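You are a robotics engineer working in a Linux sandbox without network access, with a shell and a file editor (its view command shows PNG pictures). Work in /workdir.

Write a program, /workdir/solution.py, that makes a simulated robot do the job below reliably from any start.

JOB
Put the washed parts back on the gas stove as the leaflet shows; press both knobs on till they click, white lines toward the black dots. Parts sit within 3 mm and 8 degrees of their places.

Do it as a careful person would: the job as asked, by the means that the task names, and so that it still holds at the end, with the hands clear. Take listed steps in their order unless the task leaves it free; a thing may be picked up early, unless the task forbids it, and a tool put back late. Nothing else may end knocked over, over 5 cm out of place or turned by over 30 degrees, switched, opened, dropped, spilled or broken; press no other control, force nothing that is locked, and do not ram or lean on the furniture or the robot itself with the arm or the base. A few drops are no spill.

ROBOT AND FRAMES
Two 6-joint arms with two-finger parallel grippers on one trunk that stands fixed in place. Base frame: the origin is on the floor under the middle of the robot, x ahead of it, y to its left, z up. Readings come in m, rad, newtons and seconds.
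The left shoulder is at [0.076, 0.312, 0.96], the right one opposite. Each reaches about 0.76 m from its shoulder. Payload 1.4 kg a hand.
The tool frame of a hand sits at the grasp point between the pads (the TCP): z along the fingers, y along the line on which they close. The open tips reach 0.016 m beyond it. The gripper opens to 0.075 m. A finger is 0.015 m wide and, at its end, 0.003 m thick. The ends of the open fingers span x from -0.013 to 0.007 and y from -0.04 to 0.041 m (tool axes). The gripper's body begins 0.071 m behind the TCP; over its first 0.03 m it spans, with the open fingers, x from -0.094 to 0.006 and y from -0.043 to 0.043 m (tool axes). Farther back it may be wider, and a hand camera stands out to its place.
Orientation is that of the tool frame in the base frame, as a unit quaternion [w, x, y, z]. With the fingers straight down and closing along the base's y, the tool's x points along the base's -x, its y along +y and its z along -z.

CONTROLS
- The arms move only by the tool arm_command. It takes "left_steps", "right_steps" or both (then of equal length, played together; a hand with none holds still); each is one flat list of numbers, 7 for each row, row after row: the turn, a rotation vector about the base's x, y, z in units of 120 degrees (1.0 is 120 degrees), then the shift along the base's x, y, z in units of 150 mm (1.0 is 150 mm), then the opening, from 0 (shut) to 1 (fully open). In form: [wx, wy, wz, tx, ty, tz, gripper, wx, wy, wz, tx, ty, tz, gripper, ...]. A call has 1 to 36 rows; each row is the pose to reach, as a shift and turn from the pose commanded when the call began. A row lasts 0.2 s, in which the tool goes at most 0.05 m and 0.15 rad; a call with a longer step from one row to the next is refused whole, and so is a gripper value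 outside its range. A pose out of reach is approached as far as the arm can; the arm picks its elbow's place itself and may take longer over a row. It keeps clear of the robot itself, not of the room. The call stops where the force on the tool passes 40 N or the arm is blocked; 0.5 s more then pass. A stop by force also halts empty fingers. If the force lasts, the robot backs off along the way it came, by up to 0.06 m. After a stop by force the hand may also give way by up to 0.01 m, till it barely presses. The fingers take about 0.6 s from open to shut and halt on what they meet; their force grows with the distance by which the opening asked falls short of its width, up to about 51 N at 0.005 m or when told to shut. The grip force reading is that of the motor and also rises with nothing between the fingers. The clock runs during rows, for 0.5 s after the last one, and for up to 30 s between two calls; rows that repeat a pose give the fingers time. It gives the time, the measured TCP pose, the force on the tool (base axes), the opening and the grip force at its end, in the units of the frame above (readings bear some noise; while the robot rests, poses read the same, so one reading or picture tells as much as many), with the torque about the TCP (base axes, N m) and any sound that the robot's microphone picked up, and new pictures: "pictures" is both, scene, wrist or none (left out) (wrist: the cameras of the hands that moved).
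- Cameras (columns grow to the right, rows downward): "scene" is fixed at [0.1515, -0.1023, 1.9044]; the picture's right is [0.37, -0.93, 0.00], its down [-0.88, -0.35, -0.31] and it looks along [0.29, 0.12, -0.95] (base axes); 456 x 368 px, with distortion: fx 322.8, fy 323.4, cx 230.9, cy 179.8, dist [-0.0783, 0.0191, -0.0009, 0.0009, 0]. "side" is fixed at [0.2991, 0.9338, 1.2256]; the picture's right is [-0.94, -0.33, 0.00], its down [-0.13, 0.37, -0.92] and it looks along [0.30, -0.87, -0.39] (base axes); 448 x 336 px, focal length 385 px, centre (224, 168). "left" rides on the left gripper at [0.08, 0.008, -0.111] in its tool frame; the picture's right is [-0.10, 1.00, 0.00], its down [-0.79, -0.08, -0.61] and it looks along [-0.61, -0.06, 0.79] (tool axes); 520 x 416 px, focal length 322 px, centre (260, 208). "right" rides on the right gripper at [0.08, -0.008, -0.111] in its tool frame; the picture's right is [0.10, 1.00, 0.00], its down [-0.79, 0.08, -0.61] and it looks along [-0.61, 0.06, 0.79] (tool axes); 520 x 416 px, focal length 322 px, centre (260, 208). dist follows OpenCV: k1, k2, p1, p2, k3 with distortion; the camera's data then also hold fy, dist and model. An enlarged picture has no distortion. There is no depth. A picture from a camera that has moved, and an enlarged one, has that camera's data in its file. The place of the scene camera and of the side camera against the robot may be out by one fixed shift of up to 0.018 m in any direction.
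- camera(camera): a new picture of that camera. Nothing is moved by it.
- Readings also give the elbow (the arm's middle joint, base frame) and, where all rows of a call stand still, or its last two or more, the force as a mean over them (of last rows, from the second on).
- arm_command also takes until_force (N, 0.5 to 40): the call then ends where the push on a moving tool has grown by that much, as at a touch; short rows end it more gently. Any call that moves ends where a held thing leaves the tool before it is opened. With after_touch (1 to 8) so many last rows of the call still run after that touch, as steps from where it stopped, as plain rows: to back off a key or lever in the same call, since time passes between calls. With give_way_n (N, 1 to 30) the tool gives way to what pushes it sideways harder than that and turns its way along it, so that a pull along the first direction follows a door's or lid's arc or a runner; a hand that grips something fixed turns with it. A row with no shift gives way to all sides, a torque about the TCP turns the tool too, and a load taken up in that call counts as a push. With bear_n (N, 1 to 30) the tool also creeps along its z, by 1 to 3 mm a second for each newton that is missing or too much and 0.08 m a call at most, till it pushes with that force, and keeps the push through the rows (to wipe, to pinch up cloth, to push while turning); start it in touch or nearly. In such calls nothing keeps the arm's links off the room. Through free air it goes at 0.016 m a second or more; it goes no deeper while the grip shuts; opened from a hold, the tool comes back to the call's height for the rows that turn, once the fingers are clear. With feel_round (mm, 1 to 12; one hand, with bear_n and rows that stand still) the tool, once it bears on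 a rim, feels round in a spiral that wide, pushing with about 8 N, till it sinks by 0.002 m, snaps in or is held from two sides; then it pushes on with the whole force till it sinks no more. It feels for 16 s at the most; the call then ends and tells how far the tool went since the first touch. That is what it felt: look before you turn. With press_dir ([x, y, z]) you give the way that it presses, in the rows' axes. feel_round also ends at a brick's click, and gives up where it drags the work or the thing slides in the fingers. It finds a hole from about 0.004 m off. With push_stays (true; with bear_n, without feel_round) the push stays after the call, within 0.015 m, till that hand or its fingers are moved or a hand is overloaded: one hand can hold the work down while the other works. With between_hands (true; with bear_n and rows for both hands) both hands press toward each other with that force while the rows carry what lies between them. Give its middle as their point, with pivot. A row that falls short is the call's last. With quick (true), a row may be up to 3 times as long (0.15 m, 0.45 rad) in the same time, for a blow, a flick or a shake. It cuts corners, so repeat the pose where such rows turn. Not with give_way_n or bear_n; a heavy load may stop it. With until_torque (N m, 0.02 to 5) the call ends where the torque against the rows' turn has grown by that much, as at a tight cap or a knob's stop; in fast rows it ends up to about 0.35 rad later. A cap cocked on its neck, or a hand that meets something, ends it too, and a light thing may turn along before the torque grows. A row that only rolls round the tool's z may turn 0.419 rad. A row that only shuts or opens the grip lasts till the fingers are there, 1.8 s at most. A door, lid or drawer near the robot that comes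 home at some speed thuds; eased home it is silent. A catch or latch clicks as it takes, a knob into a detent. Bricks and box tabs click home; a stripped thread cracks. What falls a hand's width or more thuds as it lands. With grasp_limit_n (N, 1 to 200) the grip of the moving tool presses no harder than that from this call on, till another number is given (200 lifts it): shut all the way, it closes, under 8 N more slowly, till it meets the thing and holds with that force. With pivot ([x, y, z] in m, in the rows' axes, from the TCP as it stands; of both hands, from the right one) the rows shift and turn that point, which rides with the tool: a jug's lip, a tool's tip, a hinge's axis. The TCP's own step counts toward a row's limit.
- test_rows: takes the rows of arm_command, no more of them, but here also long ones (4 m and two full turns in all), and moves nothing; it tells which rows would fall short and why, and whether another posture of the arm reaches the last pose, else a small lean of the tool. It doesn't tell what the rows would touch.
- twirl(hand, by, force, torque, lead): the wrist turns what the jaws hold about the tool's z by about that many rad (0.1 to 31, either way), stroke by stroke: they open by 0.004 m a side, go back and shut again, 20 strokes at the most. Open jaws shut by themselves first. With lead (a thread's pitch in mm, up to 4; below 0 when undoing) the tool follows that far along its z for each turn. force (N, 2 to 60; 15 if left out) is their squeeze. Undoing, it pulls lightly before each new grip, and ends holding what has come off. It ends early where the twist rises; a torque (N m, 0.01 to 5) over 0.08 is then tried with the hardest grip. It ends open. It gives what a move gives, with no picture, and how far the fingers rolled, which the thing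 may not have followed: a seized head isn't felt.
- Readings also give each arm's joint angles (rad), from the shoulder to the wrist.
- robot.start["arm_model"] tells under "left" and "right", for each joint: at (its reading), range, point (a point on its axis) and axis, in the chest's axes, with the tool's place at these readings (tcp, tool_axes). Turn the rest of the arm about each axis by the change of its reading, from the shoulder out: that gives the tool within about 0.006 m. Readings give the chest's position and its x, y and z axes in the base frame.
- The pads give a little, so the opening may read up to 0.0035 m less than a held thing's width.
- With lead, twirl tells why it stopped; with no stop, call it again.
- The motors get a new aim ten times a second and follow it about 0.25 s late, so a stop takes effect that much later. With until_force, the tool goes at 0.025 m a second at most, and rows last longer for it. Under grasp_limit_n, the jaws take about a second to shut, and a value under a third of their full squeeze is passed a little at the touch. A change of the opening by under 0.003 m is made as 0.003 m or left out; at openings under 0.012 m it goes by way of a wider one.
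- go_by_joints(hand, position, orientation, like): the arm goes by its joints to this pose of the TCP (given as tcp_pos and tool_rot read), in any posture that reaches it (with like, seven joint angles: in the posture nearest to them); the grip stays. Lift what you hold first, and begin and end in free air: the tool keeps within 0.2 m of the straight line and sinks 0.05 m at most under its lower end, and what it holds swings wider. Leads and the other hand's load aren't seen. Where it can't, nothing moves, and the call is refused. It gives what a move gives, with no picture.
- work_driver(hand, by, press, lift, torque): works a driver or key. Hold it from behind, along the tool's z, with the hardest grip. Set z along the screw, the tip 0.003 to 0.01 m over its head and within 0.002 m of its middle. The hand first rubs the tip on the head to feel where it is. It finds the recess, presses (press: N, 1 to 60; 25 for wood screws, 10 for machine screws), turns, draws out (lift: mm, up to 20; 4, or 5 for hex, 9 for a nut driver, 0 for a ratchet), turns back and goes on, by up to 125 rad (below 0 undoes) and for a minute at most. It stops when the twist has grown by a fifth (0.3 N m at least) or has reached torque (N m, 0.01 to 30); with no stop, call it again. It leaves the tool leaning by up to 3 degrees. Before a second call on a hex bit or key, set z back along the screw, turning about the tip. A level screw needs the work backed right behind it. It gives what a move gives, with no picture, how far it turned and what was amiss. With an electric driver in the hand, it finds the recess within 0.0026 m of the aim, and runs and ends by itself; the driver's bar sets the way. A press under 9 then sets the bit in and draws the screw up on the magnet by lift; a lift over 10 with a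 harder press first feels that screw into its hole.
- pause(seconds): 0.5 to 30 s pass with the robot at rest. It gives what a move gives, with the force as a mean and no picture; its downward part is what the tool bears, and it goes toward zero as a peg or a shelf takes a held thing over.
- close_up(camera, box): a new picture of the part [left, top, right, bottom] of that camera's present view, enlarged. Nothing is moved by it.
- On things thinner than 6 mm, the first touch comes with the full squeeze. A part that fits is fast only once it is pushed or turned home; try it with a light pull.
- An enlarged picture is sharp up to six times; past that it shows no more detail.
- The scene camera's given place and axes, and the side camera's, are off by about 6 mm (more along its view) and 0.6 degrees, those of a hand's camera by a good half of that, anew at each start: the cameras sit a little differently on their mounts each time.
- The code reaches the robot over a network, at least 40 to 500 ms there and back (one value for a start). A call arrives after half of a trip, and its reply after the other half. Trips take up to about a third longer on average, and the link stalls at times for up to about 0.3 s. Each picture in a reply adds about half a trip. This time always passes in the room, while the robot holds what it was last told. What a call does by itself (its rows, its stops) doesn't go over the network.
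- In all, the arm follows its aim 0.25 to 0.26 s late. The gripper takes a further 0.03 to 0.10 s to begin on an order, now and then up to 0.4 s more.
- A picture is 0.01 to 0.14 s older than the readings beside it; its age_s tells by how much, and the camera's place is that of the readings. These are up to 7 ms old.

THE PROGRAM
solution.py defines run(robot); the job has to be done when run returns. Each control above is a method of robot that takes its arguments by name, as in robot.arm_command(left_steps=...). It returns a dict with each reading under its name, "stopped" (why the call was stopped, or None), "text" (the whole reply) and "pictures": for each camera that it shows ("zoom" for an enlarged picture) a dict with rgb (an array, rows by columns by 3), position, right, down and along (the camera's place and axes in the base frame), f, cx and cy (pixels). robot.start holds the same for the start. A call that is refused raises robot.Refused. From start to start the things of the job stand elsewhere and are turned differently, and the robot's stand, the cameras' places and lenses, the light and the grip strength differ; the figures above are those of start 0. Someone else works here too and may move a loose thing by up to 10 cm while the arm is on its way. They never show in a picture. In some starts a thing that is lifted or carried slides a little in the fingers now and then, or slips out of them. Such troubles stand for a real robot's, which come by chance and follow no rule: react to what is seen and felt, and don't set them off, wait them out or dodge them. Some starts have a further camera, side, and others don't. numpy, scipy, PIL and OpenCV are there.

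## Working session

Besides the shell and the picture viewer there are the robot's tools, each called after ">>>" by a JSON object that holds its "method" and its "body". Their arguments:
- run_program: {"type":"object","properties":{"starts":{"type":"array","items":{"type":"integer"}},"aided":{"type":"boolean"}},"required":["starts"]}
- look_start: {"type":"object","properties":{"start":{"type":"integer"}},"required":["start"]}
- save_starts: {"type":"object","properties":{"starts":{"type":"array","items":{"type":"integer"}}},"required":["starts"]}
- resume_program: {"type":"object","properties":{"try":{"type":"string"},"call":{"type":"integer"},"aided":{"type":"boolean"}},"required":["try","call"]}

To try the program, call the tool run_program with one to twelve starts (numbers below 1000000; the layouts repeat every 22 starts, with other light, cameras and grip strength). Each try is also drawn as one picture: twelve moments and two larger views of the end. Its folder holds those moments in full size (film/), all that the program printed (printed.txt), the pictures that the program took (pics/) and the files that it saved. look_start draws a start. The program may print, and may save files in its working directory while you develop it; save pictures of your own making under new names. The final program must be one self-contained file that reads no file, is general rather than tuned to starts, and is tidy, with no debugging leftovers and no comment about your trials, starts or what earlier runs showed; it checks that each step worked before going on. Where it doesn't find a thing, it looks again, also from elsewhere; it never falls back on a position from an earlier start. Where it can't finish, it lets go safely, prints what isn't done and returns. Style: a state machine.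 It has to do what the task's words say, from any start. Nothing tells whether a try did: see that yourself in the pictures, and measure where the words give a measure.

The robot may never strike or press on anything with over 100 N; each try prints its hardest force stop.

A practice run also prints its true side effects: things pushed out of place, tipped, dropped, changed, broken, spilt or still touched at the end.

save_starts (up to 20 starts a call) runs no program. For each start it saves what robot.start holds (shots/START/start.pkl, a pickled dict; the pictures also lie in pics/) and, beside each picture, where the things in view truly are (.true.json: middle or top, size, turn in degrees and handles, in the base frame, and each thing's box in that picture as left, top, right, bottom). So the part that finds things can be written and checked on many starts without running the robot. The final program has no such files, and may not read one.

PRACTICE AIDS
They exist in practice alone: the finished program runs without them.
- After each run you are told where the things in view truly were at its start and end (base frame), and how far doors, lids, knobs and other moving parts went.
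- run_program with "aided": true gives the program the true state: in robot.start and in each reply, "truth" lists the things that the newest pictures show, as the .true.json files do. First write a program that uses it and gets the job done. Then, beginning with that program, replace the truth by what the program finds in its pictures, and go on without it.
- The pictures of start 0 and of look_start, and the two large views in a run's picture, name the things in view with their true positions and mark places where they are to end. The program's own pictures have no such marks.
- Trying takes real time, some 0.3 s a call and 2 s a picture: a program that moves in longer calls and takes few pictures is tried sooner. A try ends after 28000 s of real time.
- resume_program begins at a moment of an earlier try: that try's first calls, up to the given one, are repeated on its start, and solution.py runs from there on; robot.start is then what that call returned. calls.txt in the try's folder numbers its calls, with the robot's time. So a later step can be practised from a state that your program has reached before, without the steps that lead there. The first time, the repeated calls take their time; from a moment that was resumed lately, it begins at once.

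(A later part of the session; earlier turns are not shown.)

```bash
cd /workdir && cat src/i_task.py
```

```text
# ---------------------------------------------------------------- the job

def ball(centre, radius):
    return centre + radius * np.vstack([np.eye(3), -np.eye(3)])


def likeliest_hole(stuck_at):
    """The offset at which a hidden hole most likely lies, given those at which a part did not go in."""
    spots = lattice((-4, 4), (-4, 4), (0,), 0.25) * MM

    def bell(centre, width):
        return np.exp(-0.5 * np.sum((spots - centre)[:, :2] ** 2, 1) / width ** 2)

    return spots[np.argmax(bell(0, 1.3 * MM) * np.prod([1 - 0.6 * bell(spot, 0.7 * MM) for spot in stuck_at], 0))]


class Job:
    """A state machine: each state is a method that does one step, checks it and returns the next state.

    wake -> survey -> calibrate -> choose -> look -> plan -> approach -> take -> carry -> align -> insert
    -> confirm (-> press) -> release -> check -> choose ... -> inspect -> finish. A stopped move leads to recover.
    """
    MOST_TRIES, MOST_MISSES, MOST_MISHAPS = 12, 7, 20
    STOVE_VIEWS = ((-0.12, 0.12, 0.11, -25, 18), (-0.12, 0.02, 0.08, -60, 22), (-0.09, 0.07, 0.09, 0, 32),
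                   (-0.14, 0.06, 0.15, -20, 15), (-0.1, 0.1, 0.13, -40, 28))     # over the stove: x, y, z, heading, lean

    def __init__(self, robot):
        self.robot = robot
        self.arms = [Arm(robot, name) for name in ("left", "right")]
        self.boxes = survey_boxes(robot.start["pictures"]["scene"])
        self.parked, self.calibrated = set(), set()
        self.table = self.part = self.arm = self.route = self.grasp = None
        self.hold = self.place = self.place_name = None
        self.clearest = 0.0     # the best score with which the part at hand has been seen from close by
        self.stuck_at = []      # where, beside its place, it has failed to go in
        self.mishaps = self.fresh_starts = self.inspections = self.misses = self.glances = 0

    def run(self):
        state = self.wake
        while state:
            state = self.step(state)

    def step(self, state):
        try:
            return state()
        except Mishap as mishap:
            print(f"Trouble with the {mishap.arm.name} arm: {mishap}")
            self.arm = mishap.arm
            self.mishaps += 1
            return self.recover if self.mishaps < self.MOST_MISHAPS + 4 else self.report

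    # -- helpers

    def terrain(self):
        return self.table.terrain() if self.table else Terrain(TABLE_HEIGHT + 0.1)

    def park(self, *arms):
        for arm in arms:
            if arm not in self.parked:
                arm.travel(facing((0.1, 0.52 * arm.sign, 1.0), 70 * DEG * arm.sign, 0), self.terrain(), opening=75)
                self.parked.add(arm)

    def use(self, arm):
        self.park(*(other for other in self.arms if other is not arm))
        self.parked.discard(arm)
        self.arm = arm

    def overview(self):
        """A picture of the whole table from above. If the stove has moved, what is known moves with it."""
        self.park(*self.arms)
        view = mosaic([self.robot.close_up(camera="scene", box=box)["pictures"]["zoom"] for box in self.boxes])
        if self.table:
            fit = follow_stove(self.table.stove, view)
            self.note("stove followed", fit, self.table.stove)  #D
            if fit.score > 0.3 and length(difference(fit.pose, self.table.stove) / spread(1.5, 1, 1, 0.4)) > 1:
                self.table.move_stove(fit.pose)
                self.calibrated.clear()
                for arm in self.arms:
                    arm.calibration.distrust()
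        return view

    def screens(self, *without):
        """The parts whose places are known, as things that hide what lies behind them."""
        return [(part.kind.shape, part.pose, 1.5 * MM) for part in self.table.parts
                if part.pose is not None and part not in without]

    def close_up(self, T, margin):
        """An enlarged view of the part at hand, expected at this pose."""
        kind = self.part.kind
        view = View(self.arm.close_up(ball(apply(T, kind.middle), kind.radius + margin)))
        return self.arm.aim([view], self.screens(self.part))[0]

    def sight_stove(self, close_ups=(), screens=()):
        """Correct the arm's idea of its pose by the stove in its pictures; true if it was seen about where expected."""
        arm, stove = self.arm, self.table.stove
        views = arm.aim([View(arm.picture()), *close_ups], [*self.screens(), *screens])
        from_above = views[0].eye[2] - stove[2, 3] > 0.035
        doubt = arm.doubt_at(stove[:3, 3])
        fit = refind_stove(stove, views, doubt)
        if fit.score < 0.45 and from_above:
            fit = refind_stove(stove, views, doubt + np.diag(spread(12, 12, 2.5, 1.5) ** 2))
        noise = fit.covariance + np.diag(spread(0.2, 0.2, 0.05, 0.05) ** 2)
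        step = difference(fit.pose, stove)
        surprise = step @ np.linalg.solve(doubt + noise, step)
        believed = fit.score > 0.45 and (surprise < 40 or from_above and fit.merit > (90 if surprise < 150 else 180))
        if believed:
            if surprise > 150:
                arm.calibration.distrust()
            arm.learn(stove, fit.pose, noise)
        arm.aim(views, self.screens(self.part))
        self.note("stove" + " IGNORED" * (not believed) + " z%.0f" % surprise, fit, stove, views[0])  #D
        return believed and surprise < 150

    def holding(self):
        return self.arm.loaded and abs(self.arm.width + 1 - self.grasp.grip.width) < 3.5

    def held_pose(self):
        return self.arm.tool @ inverse(self.hold)

    def see_in_hand(self, *other_holds):
        """Measure how the part sits in the fingers, where it may have slid or swung."""
        arm, kind = self.arm, self.part.kind
        if not self.holding():
            raise Mishap(arm, f"the {self.part.name} is not gripped as it was")
        view = self.close_up(self.held_pose(), 0.014)
        fit = max((track(kind, view, arm.tool @ inverse(hold), spread(2, 2, 4, 4)) for hold in (self.hold, *other_holds)),
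                  key=lambda fit: fit.merit)
        if fit.score < max(0.5, 0.85 * self.clearest):
            slid = [arm.tool @ pose((x, 0, z), turn([0, swing * DEG, 0])) @ inverse(self.hold) for swing in range(-48, 49, 8)
                    for x, z in itertools.product((-0.008, 0, 0.008), repeat=2)]
            others = [track(kind, view, T, spread(2, 2, 4, 4)) for _, T in matches(kind.shape, slid, view, 6 * MM, MM)[:3]]
            fit = max([fit] + [other for other in others if other.merit > 1.1 * fit.merit], key=lambda fit: fit.merit)
        self.note("in hand", fit, self.held_pose(), view, kind)  #D
        if fit.score < 0.38:
            raise Mishap(arm, f"the {self.part.name} is not to be seen in the hand")
        self.hold, self.clearest = inverse(fit.pose) @ arm.tool, fit.score
        return view

    def entry(self):
        return self.part.kind.entry if self.place_name == "seat" else 0

    def sweep(self):
        return self.part.kind.sweep * (1 + self.misses % 2 / 2) if self.place_name == "seat" else 0

    def forward(self):
        return Posture(self.arm.base, self.goal()).out

    def goal(self, height=0.0):
        """The tool's pose with the part at this height over its place."""
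        return shifted(self.place @ self.hold, height * UP)

    def aim(self, height=0.0):
        """The goal, moved to where the part is best set down to find its way in."""
        return shifted(self.goal(height), likeliest_hole(self.stuck_at) - self.sweep() * self.forward())

    def viewpoint(self):
        """A pose from which the hand's camera sees the part, from another side at each try."""
        arm, part = self.arm, self.part
        azimuth = np.arctan2(*(part.middle - arm.base)[1::-1])
        nearest = 0.13 if part.kind is SUPPORT else 0.08
        options = np.array(list(itertools.product(range(-45, 46, 15), range(0, 56, 5), (0, 0.04, 0.1, 0.17))))
        tools = np.array([backed(facing(part.middle, azimuth + swing * DEG, lean * DEG), nearest + farther) for swing, lean, farther in options])
        wanted = ((-30, 0, 30)[part.tries % 3], 0, 0)
        return tools[np.argmin(tool_costs(arm, tools, 75, self.terrain(), 0) + np.sum(((options - wanted) / (35, 30, 0.03)) ** 2, 1))]

    def identify(self, view):
        """Fit the part near where it is thought to be, however it lies."""
        part, kind, sigma = self.part, self.part.kind, spread(8, 8, 6, 10)
        if kind is SUPPORT:
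            turned = [part.pose @ pose(rotation=about_z(yaw * DEG)) for yaw in range(-45, 45, 5)]
            guesses = [part.pose] + [T for _, T in matches(kind.shape, turned, view, 25 * MM, 3 * MM)[:1]]
            return max((fit_support(T, [view], 15 * MM) for T in guesses), key=lambda fit: fit.merit)
        spot = np.r_[part.middle[:2], apply(part.pose, kind.shape.sparse_cloud)[:, 2].min()]
        spots = [spot] + [spot + height * UP for height in (0.012, 0.024) if spot[2] > self.table.stove[2, 3] - 0.01]
        fit = max((recognise(kind, view, guesses, 25 * MM, sigma) for guesses in
                   ([part.pose], [T for at in spots for T in stances(kind, at, range(0, 61, 15))])), key=lambda fit: fit.credit)
        if fit.score < 0.6 or part.lost_at:
            fallen = recognise(kind, view, stances(kind, spot, range(75, 181, 15)), 25 * MM, sigma)
            fit = fallen if fallen.credit > 1.1 * fit.credit + 3 else fit
        return right_way_up(kind, fit, view, sigma) if kind in CROWNS + CAPS and fit.convincing else fit

    def not_there(self):
        self.part.not_found_at.append(self.part.middle)
        return self.survey

    def note(self, *what):  #D
        pass  #D
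  #D
    # -- states: getting to know the table

    def wake(self):
        for arm in self.arms:
            arm.find_mount([self.robot.start["pictures"][arm.name]])
        return self.survey

    def survey(self):
        view = self.overview()
        if self.table is None:
            stove = find_stove(view)
            self.note("stove in scene", stove)  #D
            if stove.score < 0.3:
                return self.start_afresh
            self.table = Table(stove.pose, [fit.pose for fit in find_boards(view, stove.pose) if fit.score > 0.3])
        self.table.locate(view)
        return self.calibrate

    def calibrate(self):
        for arm in self.arms[::-1]:
            if arm in self.calibrated:
                continue
            self.use(arm)
            sightings = 0
            for x, y, z, heading, lean in self.STOVE_VIEWS:
                if sightings < 3:
                    tool = facing(apply(self.table.stove, (x, y * arm.sign, z)), heading * DEG * arm.sign, lean * DEG)
                    arm.travel(tool, self.terrain(), pictures="wrist")
                    sightings += self.sight_stove()
            if sightings < 2:
                return self.start_afresh
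            self.calibrated.add(arm)
        return self.choose

    def start_afresh(self):
        self.park(*self.arms)
        self.table, self.calibrated = None, set()
        for arm in self.arms:
            arm.calibration = Calibration(arm.base)
        self.fresh_starts += 1
        return self.survey if self.fresh_starts < 3 else self.finish

    # -- states: taking a part

    def choose(self):
        self.part = part = next((part for part in self.table.parts if not part.seated), None)
        if part is None:
            return self.inspect
        part.tries += 1
        if part.tries > self.MOST_TRIES or self.mishaps >= self.MOST_MISHAPS:
            return self.finish
        if part.pose is None:
            part.not_found_at.clear()
            return self.survey
        self.route = Route(self.table, self.arms, part)
        grasp = self.route.best_grasp(None if self.arm in self.parked else self.arm)
        self.use(grasp.arm if grasp else min(self.arms, key=lambda arm: flat_distance(arm.base, part.middle)))
        return self.look

    def look(self):
        arm, part, kind = self.arm, self.part, self.part.kind
        on_stove = self.table.ground().under(part.middle)[2] > self.table.level + 0.04
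        arm.travel(self.viewpoint(), self.terrain(), opening=75)
        view = self.close_up(part.pose, 0.03)
        if on_stove:
            self.sight_stove()
            arm.aim([view], self.screens(part))
        fit = self.identify(view)
        self.note("look", fit, part.pose, view, kind)  #D
        if not fit.convincing:
            return self.not_there()
        part.pose = fit.pose
        part.seated = self.table.in_place(part)
        if part.seated:
            return self.choose
        drop = self.table.ground().drop(apply(part.pose, kind.shape.cloud))
        self.note("drop %.1f" % (drop / MM))  #D
        if abs(drop) < 0.012 and not on_stove:
            before = arm.tool
            arm.learn(shifted(part.pose, -drop * UP), part.pose, np.diag(spread(100, 1.5, 30, 30) ** 2))
            part.pose = arm.tool @ inverse(before) @ part.pose
        self.clearest = fit.score
        return self.plan

    def plan(self):
        self.grasp = self.route.best_grasp(self.arm)
        if self.grasp is None:
            return self.not_there()
        return self.approach if self.grasp.arm is self.arm else self.choose

    def approach(self):
        arm, part = self.arm, self.part
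        arm.travel(backed(part.pose @ self.grasp.tool, 0.033), self.terrain(), opening=self.grasp.opening)
        view = self.close_up(part.pose, 0.015)
        fit = track(part.kind, view, part.pose, spread(3, 3, 1.5, 2))
        self.note("approach", fit, part.pose, view, part.kind)  #D
        if fit.score > max(0.38, 0.55 * self.clearest):
            part.pose, self.clearest = fit.pose, fit.score
            return self.take
        fit = self.identify(view)
        self.note("second look", fit, part.pose, view, part.kind)  #D
        arm.move(backed(arm.tool, 0.04))
        if not fit.convincing or part.tries >= self.MOST_TRIES:
            return self.choose
        part.pose, part.tries = fit.pose, part.tries + 1
        return self.plan

    def take(self):
        arm, part, grasp = self.arm, self.part, self.grasp
        tool = part.pose @ grasp.tool
        arm.move(backed(tool, 0.01), pace=0.015)
        arm.settle(backed(tool, 0.004), 2 * MM, 1)
        arm.settle(tool, 1.2 * MM, 3)
        arm.trace("take", tool)  #D
        self.hold = inverse(part.pose) @ arm.tool
        arm.grip(0)
        if not self.holding():
            if not arm.loaded:
                part.not_found_at.append(part.middle)
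            arm.grip(grasp.opening)
            arm.move(backed(tool, 0.05))
            return self.choose
        self.hold[:3, 3] -= self.hold[:3, 1] * (self.hold[:3, 1] @ (self.hold[:3, 3] - grasp.tool[:3, 3]))
        lifted = shifted(arm.tool, self.route.rise * UP)
        part.pose, part.clicked, part.lost_at, part.not_found_at = None, False, [], []
        arm.clicked = False
        arm.move(lifted, pace=0.01)
        arm.settle(lifted, 4 * MM, 2)
        arm.clicked = False
        arm.allow_for_sag()
        self.see_in_hand(*[grasp.shut] * (not np.allclose(grasp.shut, grasp.tool)))
        self.misses, self.stuck_at = 0, []
        return self.carry

    # -- states: putting it in its place

    def carry(self):
        arm, kind = self.arm, self.part.kind
        names = ("seat", "rest") if self.misses < self.MOST_MISSES else ("rest",)
        self.place_name, self.place = self.route.best_place(self.grasp, self.hold, names)
        if self.place is None:
            return self.let_go
        self.glances = 0
        load = apply(inverse(self.hold), kind.shape.sparse_cloud)
        arm.travel(self.aim(self.entry() + 0.014), self.terrain(), load, pictures="wrist")
        return self.align

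    def align(self):
        arm, kind = self.arm, self.part.kind
        self.sight_stove([self.see_in_hand()], [(kind.shape, self.held_pose(), 1.5 * MM)])
        if not kind.period:
            self.place = self.place @ pose(rotation=about_z(yaw_of(inverse(self.place) @ self.held_pose())))
        self.glances += 1
        if self.glances == 1 and not np.isfinite(self.route.release_costs(self.place_name, self.grasp, self.goal()[None])[0]):
            name, place = self.route.best_place(self.grasp, self.hold, ("seat", "rest"))
            if place is None or name != self.place_name or length(difference(place, self.place)[3:]) > 15 * DEG:
                return self.carry
        hover = self.aim(self.entry() + 3.5 * MM)
        miss = arm.miss(hover)
        arm.trace("seen", self.goal())  #D
        if self.glances > 1 and (length(miss[:2]) < 1.1 * MM and length(miss[3:]) < 1.3 * DEG or self.glances > 3):
            return self.insert
        arm.sink(hover, 7)
        return self.align if self.place_name == "seat" else self.insert

    def insert(self):
        """Lower the part until it is in or bears on something; one with a sweep is slid on until it drops in."""
        arm, goal, forward = self.arm, self.goal(), self.forward()
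        arm.clicked = False
        free_lag, free_force = arm.lag, arm.force[2]
        step = arm.miss(self.aim())
        offset, touched = -arm.miss(goal)[:3], []
        step[2] = -min(offset[2] + 1.5 * MM, 5.5 * MM)
        for _ in range(16):
            arm.nudge(step, 3 * MM)
            arm.trace("down" if step[2] else "slide", goal)  #D
            offset = -arm.miss(goal)[:3]
            touched += [offset] if offset[2] < self.entry() + MM else []
            skidding = touched and flat_distance(offset, touched[0]) > 3 * MM + 2 * self.sweep()
            bearing = arm.lag - free_lag > (4.5 if self.sweep() else 5.5) * MM or arm.force[2] - free_force > 11
            sliding = self.sweep() and offset[2] > self.entry() - 2.5 * MM and offset @ forward < self.sweep()
            if offset[2] < 0.8 * MM or skidding or bearing and not sliding:
                break
            step = np.r_[1.5 * MM * forward if bearing else -min(offset[2] + 1.5 * MM, 5.5 * MM) * UP, 0, 0, 0]
        self.stuck_at += touched[::max(1, len(touched) // 2)] or [offset]
        return self.confirm if self.place_name == "seat" else self.release

    def confirm(self):
        kind = self.part.kind
        self.see_in_hand()
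        miss = difference(self.held_pose(), self.place)
        gap = (apply(self.held_pose(), kind.shape.sparse_cloud) - apply(self.place, kind.shape.sparse_cloud))[:, 2].max()
        self.note("gap %.1f" % (gap / MM), Fit(self.held_pose()), self.place)  #D
        if gap > min(kind.entry - 2 * MM, 7.5 * MM) or kind is KNOB and abs(miss[5]) > 6 * DEG and not self.arm.clicked:
            return self.retry
        return self.press if kind is KNOB else self.release

    def press(self):
        arm = self.arm
        for _ in range(12):
            if arm.clicked or length(arm.force) > 31:
                break
            arm.nudge(np.r_[-3 * MM * UP, 0, 0, 0], 3 * MM)
            arm.trace("press", self.goal())  #D
        return self.release if arm.clicked else self.retry

    def retry(self):
        arm = self.arm
        arm.move(shifted(arm.tool, max(self.goal(self.entry() + 0.011)[2, 3] - arm.tool[2, 3], 0.004) * UP), pace=0.01, pictures="wrist")
        self.misses += 1
        self.glances = 0
        return self.align if self.misses < self.MOST_MISSES else self.carry

    def release(self):
        arm, part = self.arm, self.part
        part.pose, part.clicked = self.held_pose(), arm.clicked
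        arm.nudge(0.7 * difference(arm.reading, arm.command))
        arm.grip(self.grasp.grip.opening)
        arm.move(backed(arm.tool, 0.045), pictures="wrist" if self.place_name == "seat" else "none")
        arm.allow_for_sag()
        if tilt_of(self.place) > 10 * DEG:
            part.lost_at = [self.table.ground().under(part.middle)]
        return self.check if self.place_name == "seat" else self.choose

    def check(self):
        part, kind = self.part, self.part.kind
        view = self.close_up(part.pose, 0.015)
        self.sight_stove([view])
        fit = max((track(kind, view, guess, spread(2, 3, 3, 3)) for guess in (part.pose, self.place)), key=lambda fit: fit.merit)
        self.note("placed", fit, self.place, view, kind)  #D
        if fit.score > 0.4:
            part.pose = fit.pose
            part.seated = self.table.in_place(part)
        return self.choose

    # -- states: trouble, and the end

    def recover(self):
        """After a stopped move: get clear, then go on with the part in the hand or look for it."""
        arm, part = self.arm, self.part
        self.parked.discard(arm)
        if arm.opening > 0:
            arm.move(shifted(backed(arm.tool, 0.03), 0.01 * UP))
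            return self.survey
        if arm.clicked and part.kind is KNOB:
            return self.release
        if not arm.loaded or not self.holding() or self.misses >= self.MOST_MISSES or self.mishaps >= self.MOST_MISHAPS:
            return self.let_go
        self.misses += 3
        arm.move(shifted(arm.tool, 0.02 * UP))
        self.see_in_hand()
        return self.carry

    def let_go(self):
        """Lower what the hand may still hold onto whatever lies under it, and open."""
        arm, part = self.arm, self.part
        held = self.held_pose()
        part.pose, part.lost_at = None, [self.table.ground().under(apply(held, part.kind.middle))]
        if arm.loaded:
            points = np.vstack([apply(held, part.kind.shape.sparse_cloud), apply(arm.tool, hand_cloud(round(arm.width)))])
            lowered = shifted(arm.tool, -max(self.terrain().clearance_below(points) - 2 * MM, 0) * UP)
            try:
                arm.move(lowered, pace=0.005, until_force=20)
            except Mishap:
                pass
            arm.grip(self.grasp.opening)
        arm.move(shifted(backed(arm.tool, 0.03), 0.015 * UP))
        return self.survey

    def inspect(self):
        """Look the finished stove over from above; what is in doubt is looked at from close by."""
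        self.inspections += 1
        view = self.overview()
        for part in self.table.parts:
            if part.kind not in BODIES + CROWNS:
                view.screens = self.screens(part)
                fit = track(part.kind, view, self.table.seat(part), spread(1.5, 0.5, 1, 3))
                self.note("inspect " + part.name, fit, self.table.seat(part))  #D
                part.seated = self.inspections > 1 or fit.score > 0.35 and flat_distance(fit.pose[:3, 3], self.table.seat(part)[:3, 3]) < 4.5 * MM
        return self.finish if all(part.seated for part in self.table.parts) else self.choose

    def finish(self):
        self.park(*self.arms)
        return self.report

    def report(self):
        if self.table is None:
            print("Not done: the stove was not found.")
        for part in self.table.parts if self.table else ():
            if not part.seated:
                print(f"Not done: the {part.name} is not in its place.")


def run(robot):
    Job(robot).run()
```

```bash
cd /workdir && cat src/a_head.py src/b_shape.py src/c_models.py
```

```text
"""Put the washed parts back on a two-burner gas stove, in the order of its leaflet."""
import itertools
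from dataclasses import dataclass, field
from functools import cached_property, lru_cache

import cv2
import numpy as np
from scipy.spatial import ConvexHull, cKDTree
from scipy.spatial.transform import Rotation

cv2.setNumThreads(1)

MM = 0.001
DEG = np.pi / 180
UP = np.array([0.0, 0.0, 1.0])


# ---------------------------------------------------------------- poses (4 x 4 matrices)

def pose(position=(0, 0, 0), rotation=None):
    T = np.eye(4)
    T[:3, 3] = position
    if rotation is not None:
        T[:3, :3] = rotation
    return T


def turn(vector):
    return cv2.Rodrigues(np.asarray(vector, float))[0]


def turn_of(R):
    return Rotation.from_matrix(R[:3, :3]).as_rotvec()


def about_z(angle):
    return turn([0, 0, angle])


def inverse(T):
    return pose(-T[:3, :3].T @ T[:3, 3], T[:3, :3].T)


def apply(T, points):
    """Points carried by a pose, or by each pose of a stack."""
    origin = T[:3, 3] if T.ndim == 2 else T[:, None, :3, 3]
    return np.asarray(points) @ np.swapaxes(T[..., :3, :3], -1, -2) + origin


def nudged(T, step):
    """T shifted by step[:3] and turned by step[3:] about its own origin, in world axes."""
    moved = shifted(T, step[..., :3])
    moved[..., :3, :3] = Rotation.from_rotvec(step[..., 3:]).as_matrix() @ T[..., :3, :3]
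    return moved


def shifted(T, shift):
    moved = T.copy()
    moved[..., :3, 3] += shift
    return moved


def blend(A, B, share):
    return nudged(A, share * difference(B, A))


def difference(A, B):
    """The step that nudges B into A."""
    return np.r_[A[:3, 3] - B[:3, 3], turn_of(A[:3, :3] @ B[:3, :3].T)]


def wrap(angle, period=2 * np.pi):
    return (angle + period / 2) % period - period / 2


def yaw_of(T):
    return np.arctan2(T[1, 0] - T[0, 1], T[0, 0] + T[1, 1])


def tilt_of(T):
    return np.arccos(np.clip(T[2, 2], -1, 1))


def length(vector):
    return float(np.linalg.norm(vector))


def flat_distance(a, b):
    return length(a[:2] - b[:2])


def lever(offset):
    """Turns a small step about one point into the same step about a point at this offset."""
    matrix = np.eye(6)
    matrix[:3, 3:] = np.cross(np.eye(3), offset).T
    return matrix


def spread(xy, z, tilt, yaw):
    """Standard deviations of a pose, from millimetres and degrees."""
    return np.array([xy * MM, xy * MM, z * MM, tilt * DEG, tilt * DEG, yaw * DEG])


# ---------------------------------------------------------------- shapes

def lattice(xs, ys, levels, step=1.5):
    """Points that fill a rectangle at each of the levels."""
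    xs, ys = (np.linspace(a, b, int(np.ceil((b - a) / step)) + 1) for a, b in (xs, ys))
    return np.stack(np.meshgrid(xs, ys, levels), -1).reshape(-1, 3)


class Shape:
    """A rigid thing as edges to look for and solids that hide them. Built in millimetres."""

    def __init__(self, step=2.0):
        self.step = step
        self.points = np.zeros((0, 3))
        self.tangents = np.zeros((0, 3))
        self.faces = np.zeros((0, 3))
        self.walls = []
        self.fillets = []
        self.cylinders = []
        self.hulls = []

    def _add(self, points, tangents):
        self.points = np.vstack([self.points, points * MM])
        self.tangents = np.vstack([self.tangents, tangents])

    def ring(self, radius, z, at=(0, 0), step=None):
        count = max(16, int(2 * np.pi * radius / (step or self.step)))
        a = np.arange(count) * 2 * np.pi / count
        c, s = np.cos(a), np.sin(a)
        self._add(np.c_[at[0] + radius * c, at[1] + radius * s, z + 0 * a], np.c_[-s, c, 0 * a])

    def line(self, start, end, step=None):
        start, run = np.array(start, float), np.subtract(end, start)
        count = max(2, int(length(run) / (step or self.step)))
        shares = (np.arange(count)[:, None] + 0.5) / count
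        self._add(start + shares * run, np.tile(run / length(run), (count, 1)))

    def outline(self, corners, step=None):
        for start, end in zip(corners, corners[1:] + corners[:1]):
            self.line(start, end, step)

    def cylinder(self, radius, low, high, at=(0, 0), rims="both", step=None):
        self.cylinders.append(np.r_[np.array([*at, radius, low, high]) * MM, 1])
        self.walls.append((np.array(at) * MM, radius * MM,
                           np.linspace(low, high, max(4, int((high - low) / (step or self.step)) + 2))[1:-1] * MM))
        for z in {"both": (low, high), "top": (high,), "bottom": (low,)}[rims]:
            self.ring(radius, z, at, step)
        spots = lattice((-radius, radius), (-radius, radius), (low, high))
        spots = spots[np.hypot(spots[:, 0], spots[:, 1]) <= radius]
        self.faces = np.vstack([self.faces, (spots + (*at, 0)) * MM])

    def disc(self, radius, low, high, bevel):
        self.cylinder(radius, low, high - bevel)
        self.cylinder(radius - bevel, high - bevel, high, rims="top")
        self.walls.pop()

    def bore(self, radius, low, high, at=(0, 0)):
        self.cylinders.append(np.r_[np.array([*at, radius, low, high]) * MM, -1])

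    def hull(self, corners):
        planes = ConvexHull(np.array(corners) * MM).equations
        self.hulls.append(np.unique(planes.round(7), axis=0))

    def box(self, xs, ys, zs, quarter=0, edges="xyz"):
        R = about_z(quarter * np.pi / 2)
        corners = [np.array(c) for c in itertools.product(xs, ys, zs)]
        self.hull([R @ c for c in corners])
        self.faces = np.vstack([self.faces, lattice(xs, ys, zs) @ R.T * MM])
        for a, b in itertools.combinations(corners, 2):
            along = np.flatnonzero(a != b)
            if len(along) == 1 and "xyz"[along[0]] in edges:
                self.line(R @ a, R @ b)

    def rounded_box(self, xs, ys, zs, radius):
        core = Shape(self.step)
        core.box(*((low + radius, high - radius) for low, high in (xs, ys, zs)))
        self.fillets.append((core.points, core.tangents, radius * MM))
        self.box(*((low + 0.35 * radius, high - 0.35 * radius) for low, high in (xs, ys, zs)), edges="")

    @cached_property
    def cloud(self):
        """Points all over the shape, closely spaced."""
        return np.vstack([self.points, self.faces])

    @cached_property
    def sparse_cloud(self):
        return self.cloud[np.unique(np.round(self.cloud / (8 * MM)), axis=0, return_index=True)[1]]

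    def edges(self, eye):
        """Edge points and their tangents that can be seen from the eye, in the shape's frame."""
        points, tangents = [self.points], [self.tangents]
        for at, radius, heights in self.walls:
            away = eye[:2] - at
            if length(away) > 1.5 * radius:
                for side in (-1, 1):
                    a = np.arctan2(away[1], away[0]) + side * np.arccos(radius / length(away))
                    points.append(np.c_[np.tile(at + radius * np.array([np.cos(a), np.sin(a)]), (len(heights), 1)), heights])
                    tangents.append(np.tile(UP, (len(heights), 1)))
        for core, along, radius in self.fillets:
            across = np.cross(along, eye - core)
            for normals in (side * across / np.linalg.norm(across, axis=1)[:, None] for side in (-1, 1)):
                outermost = np.sum(normals * core, 1) > (normals @ core.T).max(1) - 0.05 * MM
                points.append((core + radius * normals)[outermost])
                tangents.append(along[outermost])
        points, tangents = np.vstack(points), np.vstack(tangents)
        clear = ~self.hides(points, eye, margin=-0.12 * MM)
        return points[clear], tangents[clear]

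    def hides(self, points, eye, margin=0.0):
        """Which points lie inside or behind the solids, grown by the margin."""
        rays = eye - points
        reach = np.linalg.norm(rays, axis=1)
        rays = rays / reach[:, None] + 1e-9
        through = np.zeros(len(points))
        for x, y, radius, low, high, sign in self.cylinders:
            levels = (np.array([[low - margin], [high + margin]]) - points[:, 2]) / rays[:, 2]
            flat = points[:, :2] - (x, y)
            a = np.sum(rays[:, :2] ** 2, 1)
            b = np.sum(flat * rays[:, :2], 1) / a
            half = np.sqrt(np.maximum(b * b - (np.sum(flat ** 2, 1) - (radius + sign * margin) ** 2) / a, 0))
            enter = np.maximum(np.maximum(levels.min(0), -b - half), 0)
            through += sign * np.maximum(np.minimum(np.minimum(levels.max(0), half - b), reach) - enter, 0)
        for planes in self.hulls:
            rate = rays @ planes[:, :3].T
            cross = (margin - planes[:, 3] - points @ planes[:, :3].T) / rate
            enter = np.maximum(np.where(rate < 0, cross, 0).max(1), 0)
            through += np.maximum(np.minimum(np.where(rate > 0, cross, np.inf).min(1), reach) - enter, 0)
        return through > 0.05 * MM

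# ---------------------------------------------------------------- the stove, its parts and the hand
# The stove's frame lies on its top between the burners, with x toward the back.
# A part's frame has the stove's axes when the part is in its place.

TABLE_HEIGHT = 0.74
STOVE_HEIGHT = 69.5 * MM
BOARD_HEIGHT = 12 * MM
PLATE = [(-160, -190, 0), (100, -190, 0), (100, 190, 0), (-160, 190, 0)]
BOARD = [(-165, -105, 0), (165, -105, 0), (165, 105, 0), (-165, 105, 0)]
SOCKET = [(-48, 27, 8), (-8, 27, 8), (-8, 67, 8), (-48, 67, 8)]
BURNER_Y, STEM_X, FOOT = 92, -122, 68


def stove_shape():
    shape = Shape(3)
    shape.outline(PLATE, 6)
    for y, pin_x in ((BURNER_Y, -42), (-BURNER_Y, -34)):
        for i, j in itertools.product((-1, 1), repeat=2):
            shape.ring(5.25, 0, (i * FOOT, y + j * FOOT))
        shape.ring(57.5, 0, (0, y), 5)
        for radius, z, x, dy in ((12.65, 0, 0, 0), (4.4, 0, -95, 0), (12.5, 0.5, STEM_X, 0),
                                 (3.6, 0, -112.2, 26.2), (2.7, 0, -133.6, 25.3)):
            shape.ring(radius, z, (x, y + dy))
        shape.cylinder(2.5, 0, 24, (pin_x, y), "top", 2)
        shape.cylinder(2.75, 0.5, 15, (STEM_X, y), "top", 2)
    return shape


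def board_shape():
    shape = Shape(6)
    for a, b in zip(np.array(BOARD), np.roll(BOARD, -1, 0)):
        shape.line(a + 0.07 * (b - a), b + 0.07 * (a - b))
    shape.outline(SOCKET, 3)
    return shape


def body_shape(radius, bare=False):
    shape = Shape(1.5)
    shape.cylinder(12.3, -20.6, 0.4, rims="bottom")
    shape.disc(radius, 0.4, 9, 0.5)
    shape.cylinder(12.5, 9, 17.1)
    shape.bore(8.67, 9, 17.1)
    shape.ring(11.57, 18)
    shape.ring(8.67, 18)
    if not bare:
        shape.box((-radius - 17.1, -radius + 1.2), (-7.9, 7.9), (0.4, 5))
        shape.ring(3.85, 5, (-radius - 9.2, 0))
    return shape


def crown_shape(radius):
    shape = Shape(1.5)
    shape.disc(radius, 0.35, 16, 0.47)
    shape.bore(13.1, 0.35, 16)
    for bore, z in ((13.1, 0.35), (13.1, 15.53), (13.57, 16)):
        shape.ring(bore, z)
    return shape


def cap_shape(radius):
    shape = Shape(1.5)
    shape.cylinder(radius - 0.45, 0, 6.5)
    shape.cylinder(11.9, -5.8, 0, rims="bottom")
    return shape


def knob_shape(bare=False):
    shape = Shape(1.2)
    shape.disc(18, 0.4, 9, 0.5)
    for ends in ((-17.43, -5.1), (5.1, 17.43)):
        shape.box(ends, (-5.41, 5.41), (9, 14.95))
    shape.rounded_box((-17.43, 17.43), (-5.41, 5.41), (14.95, 23.82), 1.77)
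    if not bare:
        shape.outline([(0.8, -2.35, 24.3), (16.7, -2.35, 24.3), (16.7, 2.35, 24.3), (0.8, 2.35, 24.3)])
    return shape


def support_shape():
    shape = Shape(4)
    for quarter in range(4):
        shape.box((FOOT - 3.7, FOOT + 3.7), (-FOOT - 3.7, FOOT + 3.7), (14.1, 22), quarter, "y")
        shape.box((62.45, 71.45), (-2.66, 2.66), (22, 58), quarter, "z")
        shape.box((34.35, 71.45), (-2.66, 2.66), (48, 58), quarter)
        shape.cylinder(4.67, 1.2, 14.1, about_z(quarter * np.pi / 2)[:2, :2] @ [FOOT, FOOT], "bottom", 2)
    return shape


@lru_cache(64)
def finger_edges(opening):
    """The edges of both fingers that the hand's camera sees, in the tool frame."""
    corners = np.array([(-9.0, 0.2, 13.9), (-58.2, 3.3, -38.6), (3.8, 1.0, 19.1), (4.2, 3.6, 18.8),
                        (4.1, 4.8, 12.7), (4.2, 8.6, -9.3), (4.4, 26.7, -53.0)])
    shape = Shape()
    for side in (-1, 1):
        placed = (corners + (0, opening / 2, 0)) * (1, side, 1)
        for a, b, step in ((0, 1, 2.4), (0, 2, 2.2), (2, 3, 0.6), (3, 4, 1.0), (4, 5, 1.4), (5, 6, 2.0)):
            shape.line(placed[a], placed[b], step)
    return shape


FINGER_SECTIONS = np.array([  # z, x from and to, thickness
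    (16, -8, 7, 3), (6, -14, 7, 5), (-10, -31, 7, 9), (-39, -58, 7, 20), (-71, -88, 7, 30)])


@lru_cache(64)
def hand_screen(opening):
    """The solids of a hand that hide things from its own camera."""
    shape = Shape()
    for side in (-1, 1):
        shape.hull([(x, side * (opening / 2 + y), z + 2)
                    for z, x0, x1, thickness in FINGER_SECTIONS for x in (x0, x1) for y in (0, thickness)])
    shape.hull(list(itertools.product((-94, 6), (-55, 55), (-110, -60))))
    return shape


@lru_cache(64)
def hand_cloud(opening):
    """Points on the underside of a hand, its camera included, that could touch something."""
    points = []
    for z in (16, 13, 10, 6, 1, -4, -10, -17, -24, -31, -39, -49, -60, -71):
        x0, x1, thickness = (np.interp(-z, -FINGER_SECTIONS[:, 0], FINGER_SECTIONS[:, k]) for k in (1, 2, 3))
        for side in (-1, 1):
            points += [(x, side * (opening / 2 + y), z) for x in np.linspace(x0, x1, 4) for y in (0.5, thickness)]
    points += list(lattice((-94, 6), (-45, 45), (-71, -101), 25))
    points += list(lattice((72, 98), (-20, 20), (-100, -130), 14))
    points += list(lattice((20, 60), (-15, 15), (-112,), 15))
    return np.array(points) * MM


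def either_way(*twists):
    return tuple((sign * roll, sign * skew) for roll, skew in twists for sign in (1, -1))


@dataclass(frozen=True)
class Grip:
    """A family of ways to hold a part, in millimetres and degrees."""
    spot: tuple                 # where the fingers go, with x along the hand's heading
    width: float
    opening: float
    headings: tuple = tuple(range(0, 360, 10))
    cost: float = 0.0
    twists: tuple = ()          # rolls and skews of the open hand that the part follows as the jaws shut
    by_tips: bool = True        # the lowest corner of the tips goes to the spot, else the pads' middle
    from_below: bool = False    # for a part that lies overturned; the spot is overturned with it

    def tool(self, heading, lean, twist=(0, 0)):
        """The tool's pose in the part's frame."""
        R = turn([0, -lean * DEG, 0]) @ np.diag([-1.0, 1.0, -1.0])
        point = np.zeros(3)
        if self.by_tips:
            point = R @ (np.clip(0.17 * lean, -8, 7), 0, 16)
            point[2] = min((R @ (x, 0, 16))[2] for x in (-8, 7))
        side = about_z(heading * DEG) @ turn([np.pi * self.from_below, 0, 0])
        return pose(rotation=side) @ pose(np.array(self.spot) * MM, turn([twist[0] * DEG, 0, twist[1] * DEG])) @ pose(-point * MM, R)


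@dataclass(frozen=True, eq=False)
class Kind:
    name: str
    shape: Shape
    core: Shape                 # the shape without what tells its yaw
    radius: float
    period: float               # the turn after which it looks the same; 0 if it is round
    grips: tuple
    seat: tuple                 # its place against its burner's middle
    entry: float                # how far above its place it first touches
    lean: float = 45            # the hand's lean, in degrees, beyond which it grows hard to put on
    sweep: float = 0.0          # how far short of its hole it is set down, to be slid forward into it

    @cached_property
    def middle(self):
        return UP * (self.shape.cloud[:, 2].min() + self.shape.cloud[:, 2].max()) / 2


def body_kind(size, radius):
    past_tab = tuple((end + turned) % 360 for end in (0, 180) for turned in range(-40, 41, 10))
    grips = (Grip((0, 0, 10.4), 25, 40, twists=either_way((15, 0))),
             Grip((0, 0, 2), 2 * radius, min(75, 2 * radius + 14), past_tab, 1.0),
             Grip((0, 0, -10), 2 * radius, min(75, 2 * radius + 14), past_tab, from_below=True),
             Grip((0, 0, 4), 24.6, 40, from_below=True))
    return Kind(f"{size} burner body", body_shape(radius), body_shape(radius, True), (radius + 17) * MM, 2 * np.pi,
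                grips, (0, 0, 0), 21 * MM)


def crown_kind(size, radius):
    shape = crown_shape(radius)
    grips = (Grip((0, 0, 3), 2 * radius, min(75, 2 * radius + 18)),
             Grip((0, 0, 7), 2 * radius, 2 * radius + 10, cost=0.6, twists=either_way((8, 0))),
             Grip((0, 0, -13), 2 * radius, 2 * radius + 12, from_below=True))
    return Kind(f"{size} burner crown", shape, shape, radius * MM, 0, grips, (0, 0, 9 * MM), 9 * MM)


def cap_kind(size, radius):
    shape = cap_shape(radius)
    grips = (Grip((0, 0, -2.5), 2 * radius - 1, min(75, 2 * radius + 18)),
             Grip((0, 0, -0.5), 2 * radius - 1, 2 * radius + 10, cost=0.6),
             Grip((0, 0, -6.5), 2 * radius - 1, 2 * radius + 12, from_below=True))
    return Kind(f"{size} burner cap", shape, shape, radius * MM, 0, grips, (0, 0, 25 * MM), 6 * MM, sweep=3.2 * MM)


BODIES = body_kind("large", 33), body_kind("small", 25)
CROWNS = crown_kind("large", 29), crown_kind("small", 21)
CAPS = cap_kind("large", 30), cap_kind("small", 22)
SUPPORT = Kind("pan support", support_shape(), support_shape(), 100 * MM, np.pi / 2,
               (Grip((-64, 0, 51), 6.5, 30, (0, 90, 180, 270), twists=either_way((0, 10), (0, 20), (0, 30)), by_tips=False),),
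               (0, 0, -7.8 * MM), 8 * MM, lean=70)
KNOB = Kind("gas knob", knob_shape(), knob_shape(True), 18 * MM, 2 * np.pi,
            (Grip((0, 0, 10.9), 11.2, 26, (0, 180), twists=either_way((0, 15), (0, 30), (15, 0), (30, 0))),
             Grip((0, 0, 11.5), 35, 48, (90, 270), 0.3, either_way((0, 12), (12, 0))),
             Grip((0, 0, 3), 36, 50, cost=1.2),
             Grip((0, 0, 4.5), 36, 44, cost=2.0),
             Grip((0, 0, -11), 36, 48, from_below=True)),
            (STEM_X * MM, 0, 2 * MM), 13 * MM, lean=33)
LEAFLET = BODIES, CROWNS, CAPS, (SUPPORT, SUPPORT), (KNOB, KNOB)    # each step: left burner, right burner
STOVE, BOARD_EDGES = stove_shape(), board_shape()
```

```bash
cd /workdir && cat src/d_vision.py src/e_terrain.py
```

```text
# ---------------------------------------------------------------- seeing

COLOUR_MIX = np.array([[1, 1, 1], [2.2, 0, -2.2], [-1.2, 2.4, -1.2]], np.float32) / 3


class View:
    """One picture, its camera's pose in the world, and what stands in front of the camera."""

    def __init__(self, picture, correction=np.eye(4), screens=()):
        u, _, v = np.linalg.svd(np.stack([picture["right"], picture["down"], picture["along"]], 1))
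        self.reported = pose(picture["position"], u @ v)
        self.camera = correction @ self.reported
        self.focal = picture["f"]
        self.centre = np.array([picture["cx"], picture["cy"]]) - 0.5
        self.rgb = np.asarray(picture["rgb"])
        self.size = np.array(self.rgb.shape[1::-1])
        self.screens = list(screens)
        self._slopes = {}
        self._fields = {}

    @property
    def eye(self):
        return self.camera[:3, 3]

    def project(self, points):
        local = (points - self.eye) @ self.camera[:3, :3]
        return self.focal * local[..., :2] / np.maximum(local[..., 2:], 0.01) + self.centre

    def ray(self, pixel):
        direction = self.camera[:3, :3] @ np.r_[(pixel - self.centre) / self.focal, 1]
        return direction / length(direction)

    def on_level(self, pixel, z):
        ray = self.ray(pixel)
        return self.eye + ray * (z - self.eye[2]) / ray[2]

    def inside(self, pixels, border=3):
        return np.all((pixels > border) & (pixels < self.size - 1 - border), -1)

    def scale(self, point):
        """Pixels per metre at a point."""
        return self.focal / max((point - self.eye) @ self.camera[:3, 2], 0.03)

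    def colours(self, points):
        """The logarithm of the picture's colour at each point."""
        pixels = self.project(points).astype(np.float32)
        return np.log(cv2.remap(self.rgb, pixels[None], None, cv2.INTER_LINEAR)[0] + 25.0)

    def slopes(self, blur):
        """Colour gradients along the columns and the rows, scaled by the picture's own grain."""
        if blur not in self._slopes:
            colours = cv2.GaussianBlur(np.log(self.rgb + np.float32(25)) @ COLOUR_MIX.T, (0, 0), blur)
            du, dv = (cv2.Sobel(colours, -1, *order) / 8 for order in ((1, 0), (0, 1)))
            grain = np.median(np.sqrt(np.sum(du[::3, ::3] ** 2 + dv[::3, ::3] ** 2, 2)))
            unit = 2.0 * grain + 0.006 / blur
            self._slopes[blur] = du / unit, dv / unit
        return self._slopes[blur]

    def field(self, shrink):
        """Edge directions as doubled angles, smoothed and thinned out by a whole factor."""
        if shrink not in self._fields:
            du, dv = self.slopes(1.0 if shrink < 3 else 1.6)
            uu, vv, uv = np.sum(du * du, 2), np.sum(dv * dv, 2), np.sum(du * dv, 2)
            directions = np.dstack([uu - vv, 2 * uv]) / (uu + vv + 2.0)[..., None]
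            smooth = cv2.GaussianBlur(directions, (0, 0), 0.7 * shrink)
            self._fields[shrink] = np.ascontiguousarray(smooth[::shrink, ::shrink]) * max(1.0, 0.45 * shrink)
        return self._fields[shrink]

    def visible_edges(self, shape, T):
        """A shape's edge points and tangents, in its own frame, that this picture should show."""
        points, tangents = shape.edges(apply(inverse(T), self.eye))
        world = apply(T, points)
        keep = self.inside(self.project(world)) & ((world - self.eye) @ self.camera[:3, 2] > 0.03)
        for screen, place, margin in self.screens:
            back = inverse(place)
            keep[keep] = ~screen.hides(apply(back, world[keep]), apply(back, self.eye), margin)
        return points[keep], tangents[keep]

    def trace(self, T, points, tangents):
        """Pixels of edge points and the edges' normals there."""
        pixels = self.project(apply(T, points))
        run = self.project(apply(T, points + 0.1 * MM * tangents)) - pixels
        return pixels, np.c_[-run[:, 1], run[:, 0]] / (np.linalg.norm(run, axis=1)[:, None] + 1e-12)

    def profiles(self, pixels, normals, offsets, blur):
        """How strong an edge of the right direction is at each offset along each normal."""
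        spots = (pixels[:, None] + offsets[:, None] * normals[:, None]).astype(np.float32)
        du, dv = (cv2.remap(s, spots, None, cv2.INTER_LINEAR) for s in self.slopes(blur))
        nu, nv = normals[:, 0, None, None], normals[:, 1, None, None]
        across, along = np.sum((du * nu + dv * nv) ** 2, 2), np.sum((dv * nu - du * nv) ** 2, 2)
        return np.sqrt(np.maximum(across - 3 * along, 0))

    def nearest_edges(self, pixels, normals, window):
        """Offset to the most likely edge along each normal, and the faith in it from 0 to 1."""
        stride = max(0.75, window / 8)
        offsets = np.arange(-int(window / stride) - 2, int(window / stride) + 3) * stride
        strength = self.profiles(pixels, normals, offsets, 1.0 if window < 12 else 1.6)
        before, middle, after = strength[:, :-2], strength[:, 1:-1], strength[:, 2:]
        peaks = (middle > before) & (middle >= after)
        exact = offsets[1:-1] + stride * np.where(peaks, 0.5 * (after - before) / (2 * middle - before - after + 1e-9), 0)
        faith = peaks * middle ** 2 / (middle ** 2 + 1.5) * np.exp(-2.0 * (exact / window) ** 2)
        best = np.arange(len(pixels)), np.argmax(faith * (middle + 1e-6) ** 0.25, 1)
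        return exact[best], faith[best]


@dataclass
class Fit:
    pose: np.ndarray
    score: float = 0.0          # share of the expected edges that are really there
    merit: float = 0.0          # millimetres of edge explained, less a toll for all that is expected
    information: np.ndarray = field(default_factory=lambda: np.zeros((6, 6)))

    @property
    def credit(self):
        """The merit, less a toll for lying aslant, which loose parts seldom do."""
        return self.merit - 12 * np.sin(tilt_of(self.pose))

    @property
    def convincing(self):
        return self.score > 0.43 and self.merit > 18

    @property
    def covariance(self):
        return np.linalg.inv(self.information + np.diag(spread(50, 50, 30, 30) ** -2))


def refine(shape, start, views, sigma, prior=None, window=3 * MM, rounds=9):
    """Pull a shape's edges onto the pictures' edges, held to the prior pose by sigma."""
    T, prior = start, start if prior is None else prior
    stiffness = np.diag(sigma ** -2.0) if sigma.ndim == 1 else np.linalg.inv(sigma)
    for index in range(rounds):
        if index % 3 == 0:
            samples = [view.visible_edges(shape, T) for view in views]
        information, pull, seen = np.zeros((6, 6)), np.zeros(6), []
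        for view, (points, tangents) in zip(views, samples):
            if len(points) < 8:
                continue
            scale = view.scale(apply(T, points.mean(0)))
            finest = max(1.6, 0.45 * MM * scale)
            widest = max(finest, window * scale)
            width = widest * (finest / widest) ** min(1.0, index / max(rounds - 3, 1))
            pixels, normals = view.trace(T, points, tangents)
            offsets, faith = view.nearest_edges(pixels, normals, width)
            world = apply(T, points)
            local = (world - view.eye) @ view.camera[:3, :3]
            rate = np.c_[normals, -np.sum(normals * local[:, :2], 1) / local[:, 2]] * view.focal / local[:, 2:]
            rate = rate @ view.camera[:3, :3].T
            jacobian = np.c_[rate, np.cross(world - T[:3, 3], rate)]
            weights = faith / (0.3 * width) ** 2 * min(1.0, 60 / len(points))
            information += jacobian.T @ (weights[:, None] * jacobian)
            pull += jacobian.T @ (weights * offsets)
            seen.append((pixels / (scale * MM), faith))
        if not seen:
            return Fit(T)
        T = nudged(T, np.linalg.solve(information + stiffness, pull + stiffness @ difference(prior, T)))
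    shares = np.concatenate([edge_shares(spots) for spots, _ in seen])
    faith = np.concatenate([faith for _, faith in seen])
    return Fit(T, float(faith.mean()), float(shares @ (faith - 0.3)), information)


def edge_shares(spots, blur=1.3):
    """The length of edge that each spot stands for, where edges that coincide count once."""
    pairs = cKDTree(spots).query_pairs(3 * blur, output_type="ndarray")
    nearness = np.exp(-0.5 * np.sum((spots[pairs[:, 0]] - spots[pairs[:, 1]]) ** 2, 1) / blur ** 2)
    return blur * np.sqrt(2 * np.pi) / (1 + np.bincount(pairs.ravel(), np.repeat(nearness, 2), len(spots)))


def best_fit(shape, starts, views, sigma, window, prior=None):
    fits = [refine(shape, T, views, sigma, prior, window) for T in starts]
    return max(fits, key=lambda fit: fit.merit, default=Fit(np.eye(4)))


def polish(shape, fit, views, sigma, hop, tries, prior=None):
    """Shake a fit out of a near miss: restart it from random poses that look much the same."""
    for step in np.random.default_rng(0).normal(size=(tries, 6)) * hop:
        start = nudged(fit.pose, step)
        for _, shift in best_shifts(shape, start, views[0], 3 * hop[0], 1.2 * MM):
            other = refine(shape, swung(start, views[0], shift), views, sigma, prior, 2 * MM)
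            fit = other if other.merit > fit.merit else fit
    return fit


def best_shifts(shape, T, view, reach, cell, count=1):
    """Slide a shape's outline over a picture: the best (score, pixel shift) pairs."""
    points, tangents = view.visible_edges(shape, T)
    if len(points) < 12:
        return []
    scale = view.scale(apply(T, points.mean(0)))
    shrink = int(np.clip(round(cell * scale), 1, 12))
    pixels, normals = view.trace(T, points, tangents)
    cells = np.round(pixels / shrink).astype(int)
    low = cells.min(0)
    stencil = np.zeros((*(cells.max(0) - low + 1)[::-1], 2), np.float32)
    doubled = np.c_[normals[:, 0] ** 2 - normals[:, 1] ** 2, 2 * normals[:, 0] * normals[:, 1]]
    np.add.at(stencil, (cells[:, 1] - low[1], cells[:, 0] - low[0]), doubled / len(cells))
    radius = min(int(reach * scale / shrink) + 1, int(view.size[0] / shrink))
    padded = cv2.copyMakeBorder(view.field(shrink), *[radius] * 4, cv2.BORDER_CONSTANT)
    area = padded[low[1]:low[1] + stencil.shape[0] + 2 * radius, low[0]:low[0] + stencil.shape[1] + 2 * radius]
    scores = cv2.matchTemplate(area, stencil, cv2.TM_CCORR)
    found = []
    for _ in range(count):
        _, score, _, at = cv2.minMaxLoc(scores)
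        found.append((score, (np.array(at) - radius) * shrink))
        cv2.circle(scores, at, 4, -1.0, -1)
    return found


def swung(T, view, shift):
    """A pose turned about the camera so that its picture moves by the pixel shift."""
    pixel = np.clip(view.project(T[:3, 3]), 0, view.size)
    R = turn(np.cross(view.ray(pixel), view.ray(pixel + shift)))
    return pose(view.eye - R @ view.eye, R) @ T

# ---------------------------------------------------------------- room to move

class Terrain:
    """A map of heights over the table, for finding how near points come to anything on it."""
    CELL = 2 * MM
    CORNER = np.array([0.1, -0.9])
    SIZE = (500, 900)
    RADII = np.array([0, 1, 2, 3, 5, 8, 12])

    def __init__(self, level):
        self.heights = np.full(self.SIZE, level, np.float32)

    def cells(self, points):
        index = np.rint((points[..., :2] - self.CORNER) / self.CELL).astype(int)
        return np.clip(index[..., 0], 0, self.SIZE[0] - 1), np.clip(index[..., 1], 0, self.SIZE[1] - 1)

    def add_slab(self, corners):
        mask = np.zeros(self.SIZE, np.uint8)
        cv2.fillConvexPoly(mask, np.stack(self.cells(corners)[::-1], 1).astype(np.int32), 1)
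        np.maximum(self.heights, corners[:, 2].max(), out=self.heights, where=mask > 0)

    def add_cloud(self, points):
        np.maximum.at(self.heights, self.cells(points), points[:, 2])

    @cached_property
    def grown(self):
        """The heights with everything made wider by each of the radii."""
        return np.dstack([cv2.dilate(self.heights, cv2.getStructuringElement(cv2.MORPH_ELLIPSE, (2 * r + 1,) * 2))
                          for r in self.RADII])

    @cached_property
    def shrunk(self):
        return cv2.erode(self.heights, np.ones((7, 7), np.uint8))

    def clearance(self, points):
        """The least distance to the terrain over each set of points; below zero if inside it."""
        above = points[..., 2:] - self.grown[self.cells(points)]
        return np.maximum(above, np.where(self.RADII > 0, (self.RADII - 0.5) * self.CELL, -1)).min((-1, -2))

    def lift(self, points):
        """How far each set of points has to rise to be over all that is near it."""
        return (self.grown[(*self.cells(points), -1)] - points[..., 2]).max(-1)

    def clearance_below(self, points):
        return float((points[:, 2] - self.grown[(*self.cells(points), 1)]).min())

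    def drop(self, points):
        """How far the points can fall, edges of the terrain not counted."""
        return float((points[:, 2] - self.shrunk[self.cells(points)]).min())

    def under(self, point):
        return point - UP * self.drop(point[None])
```

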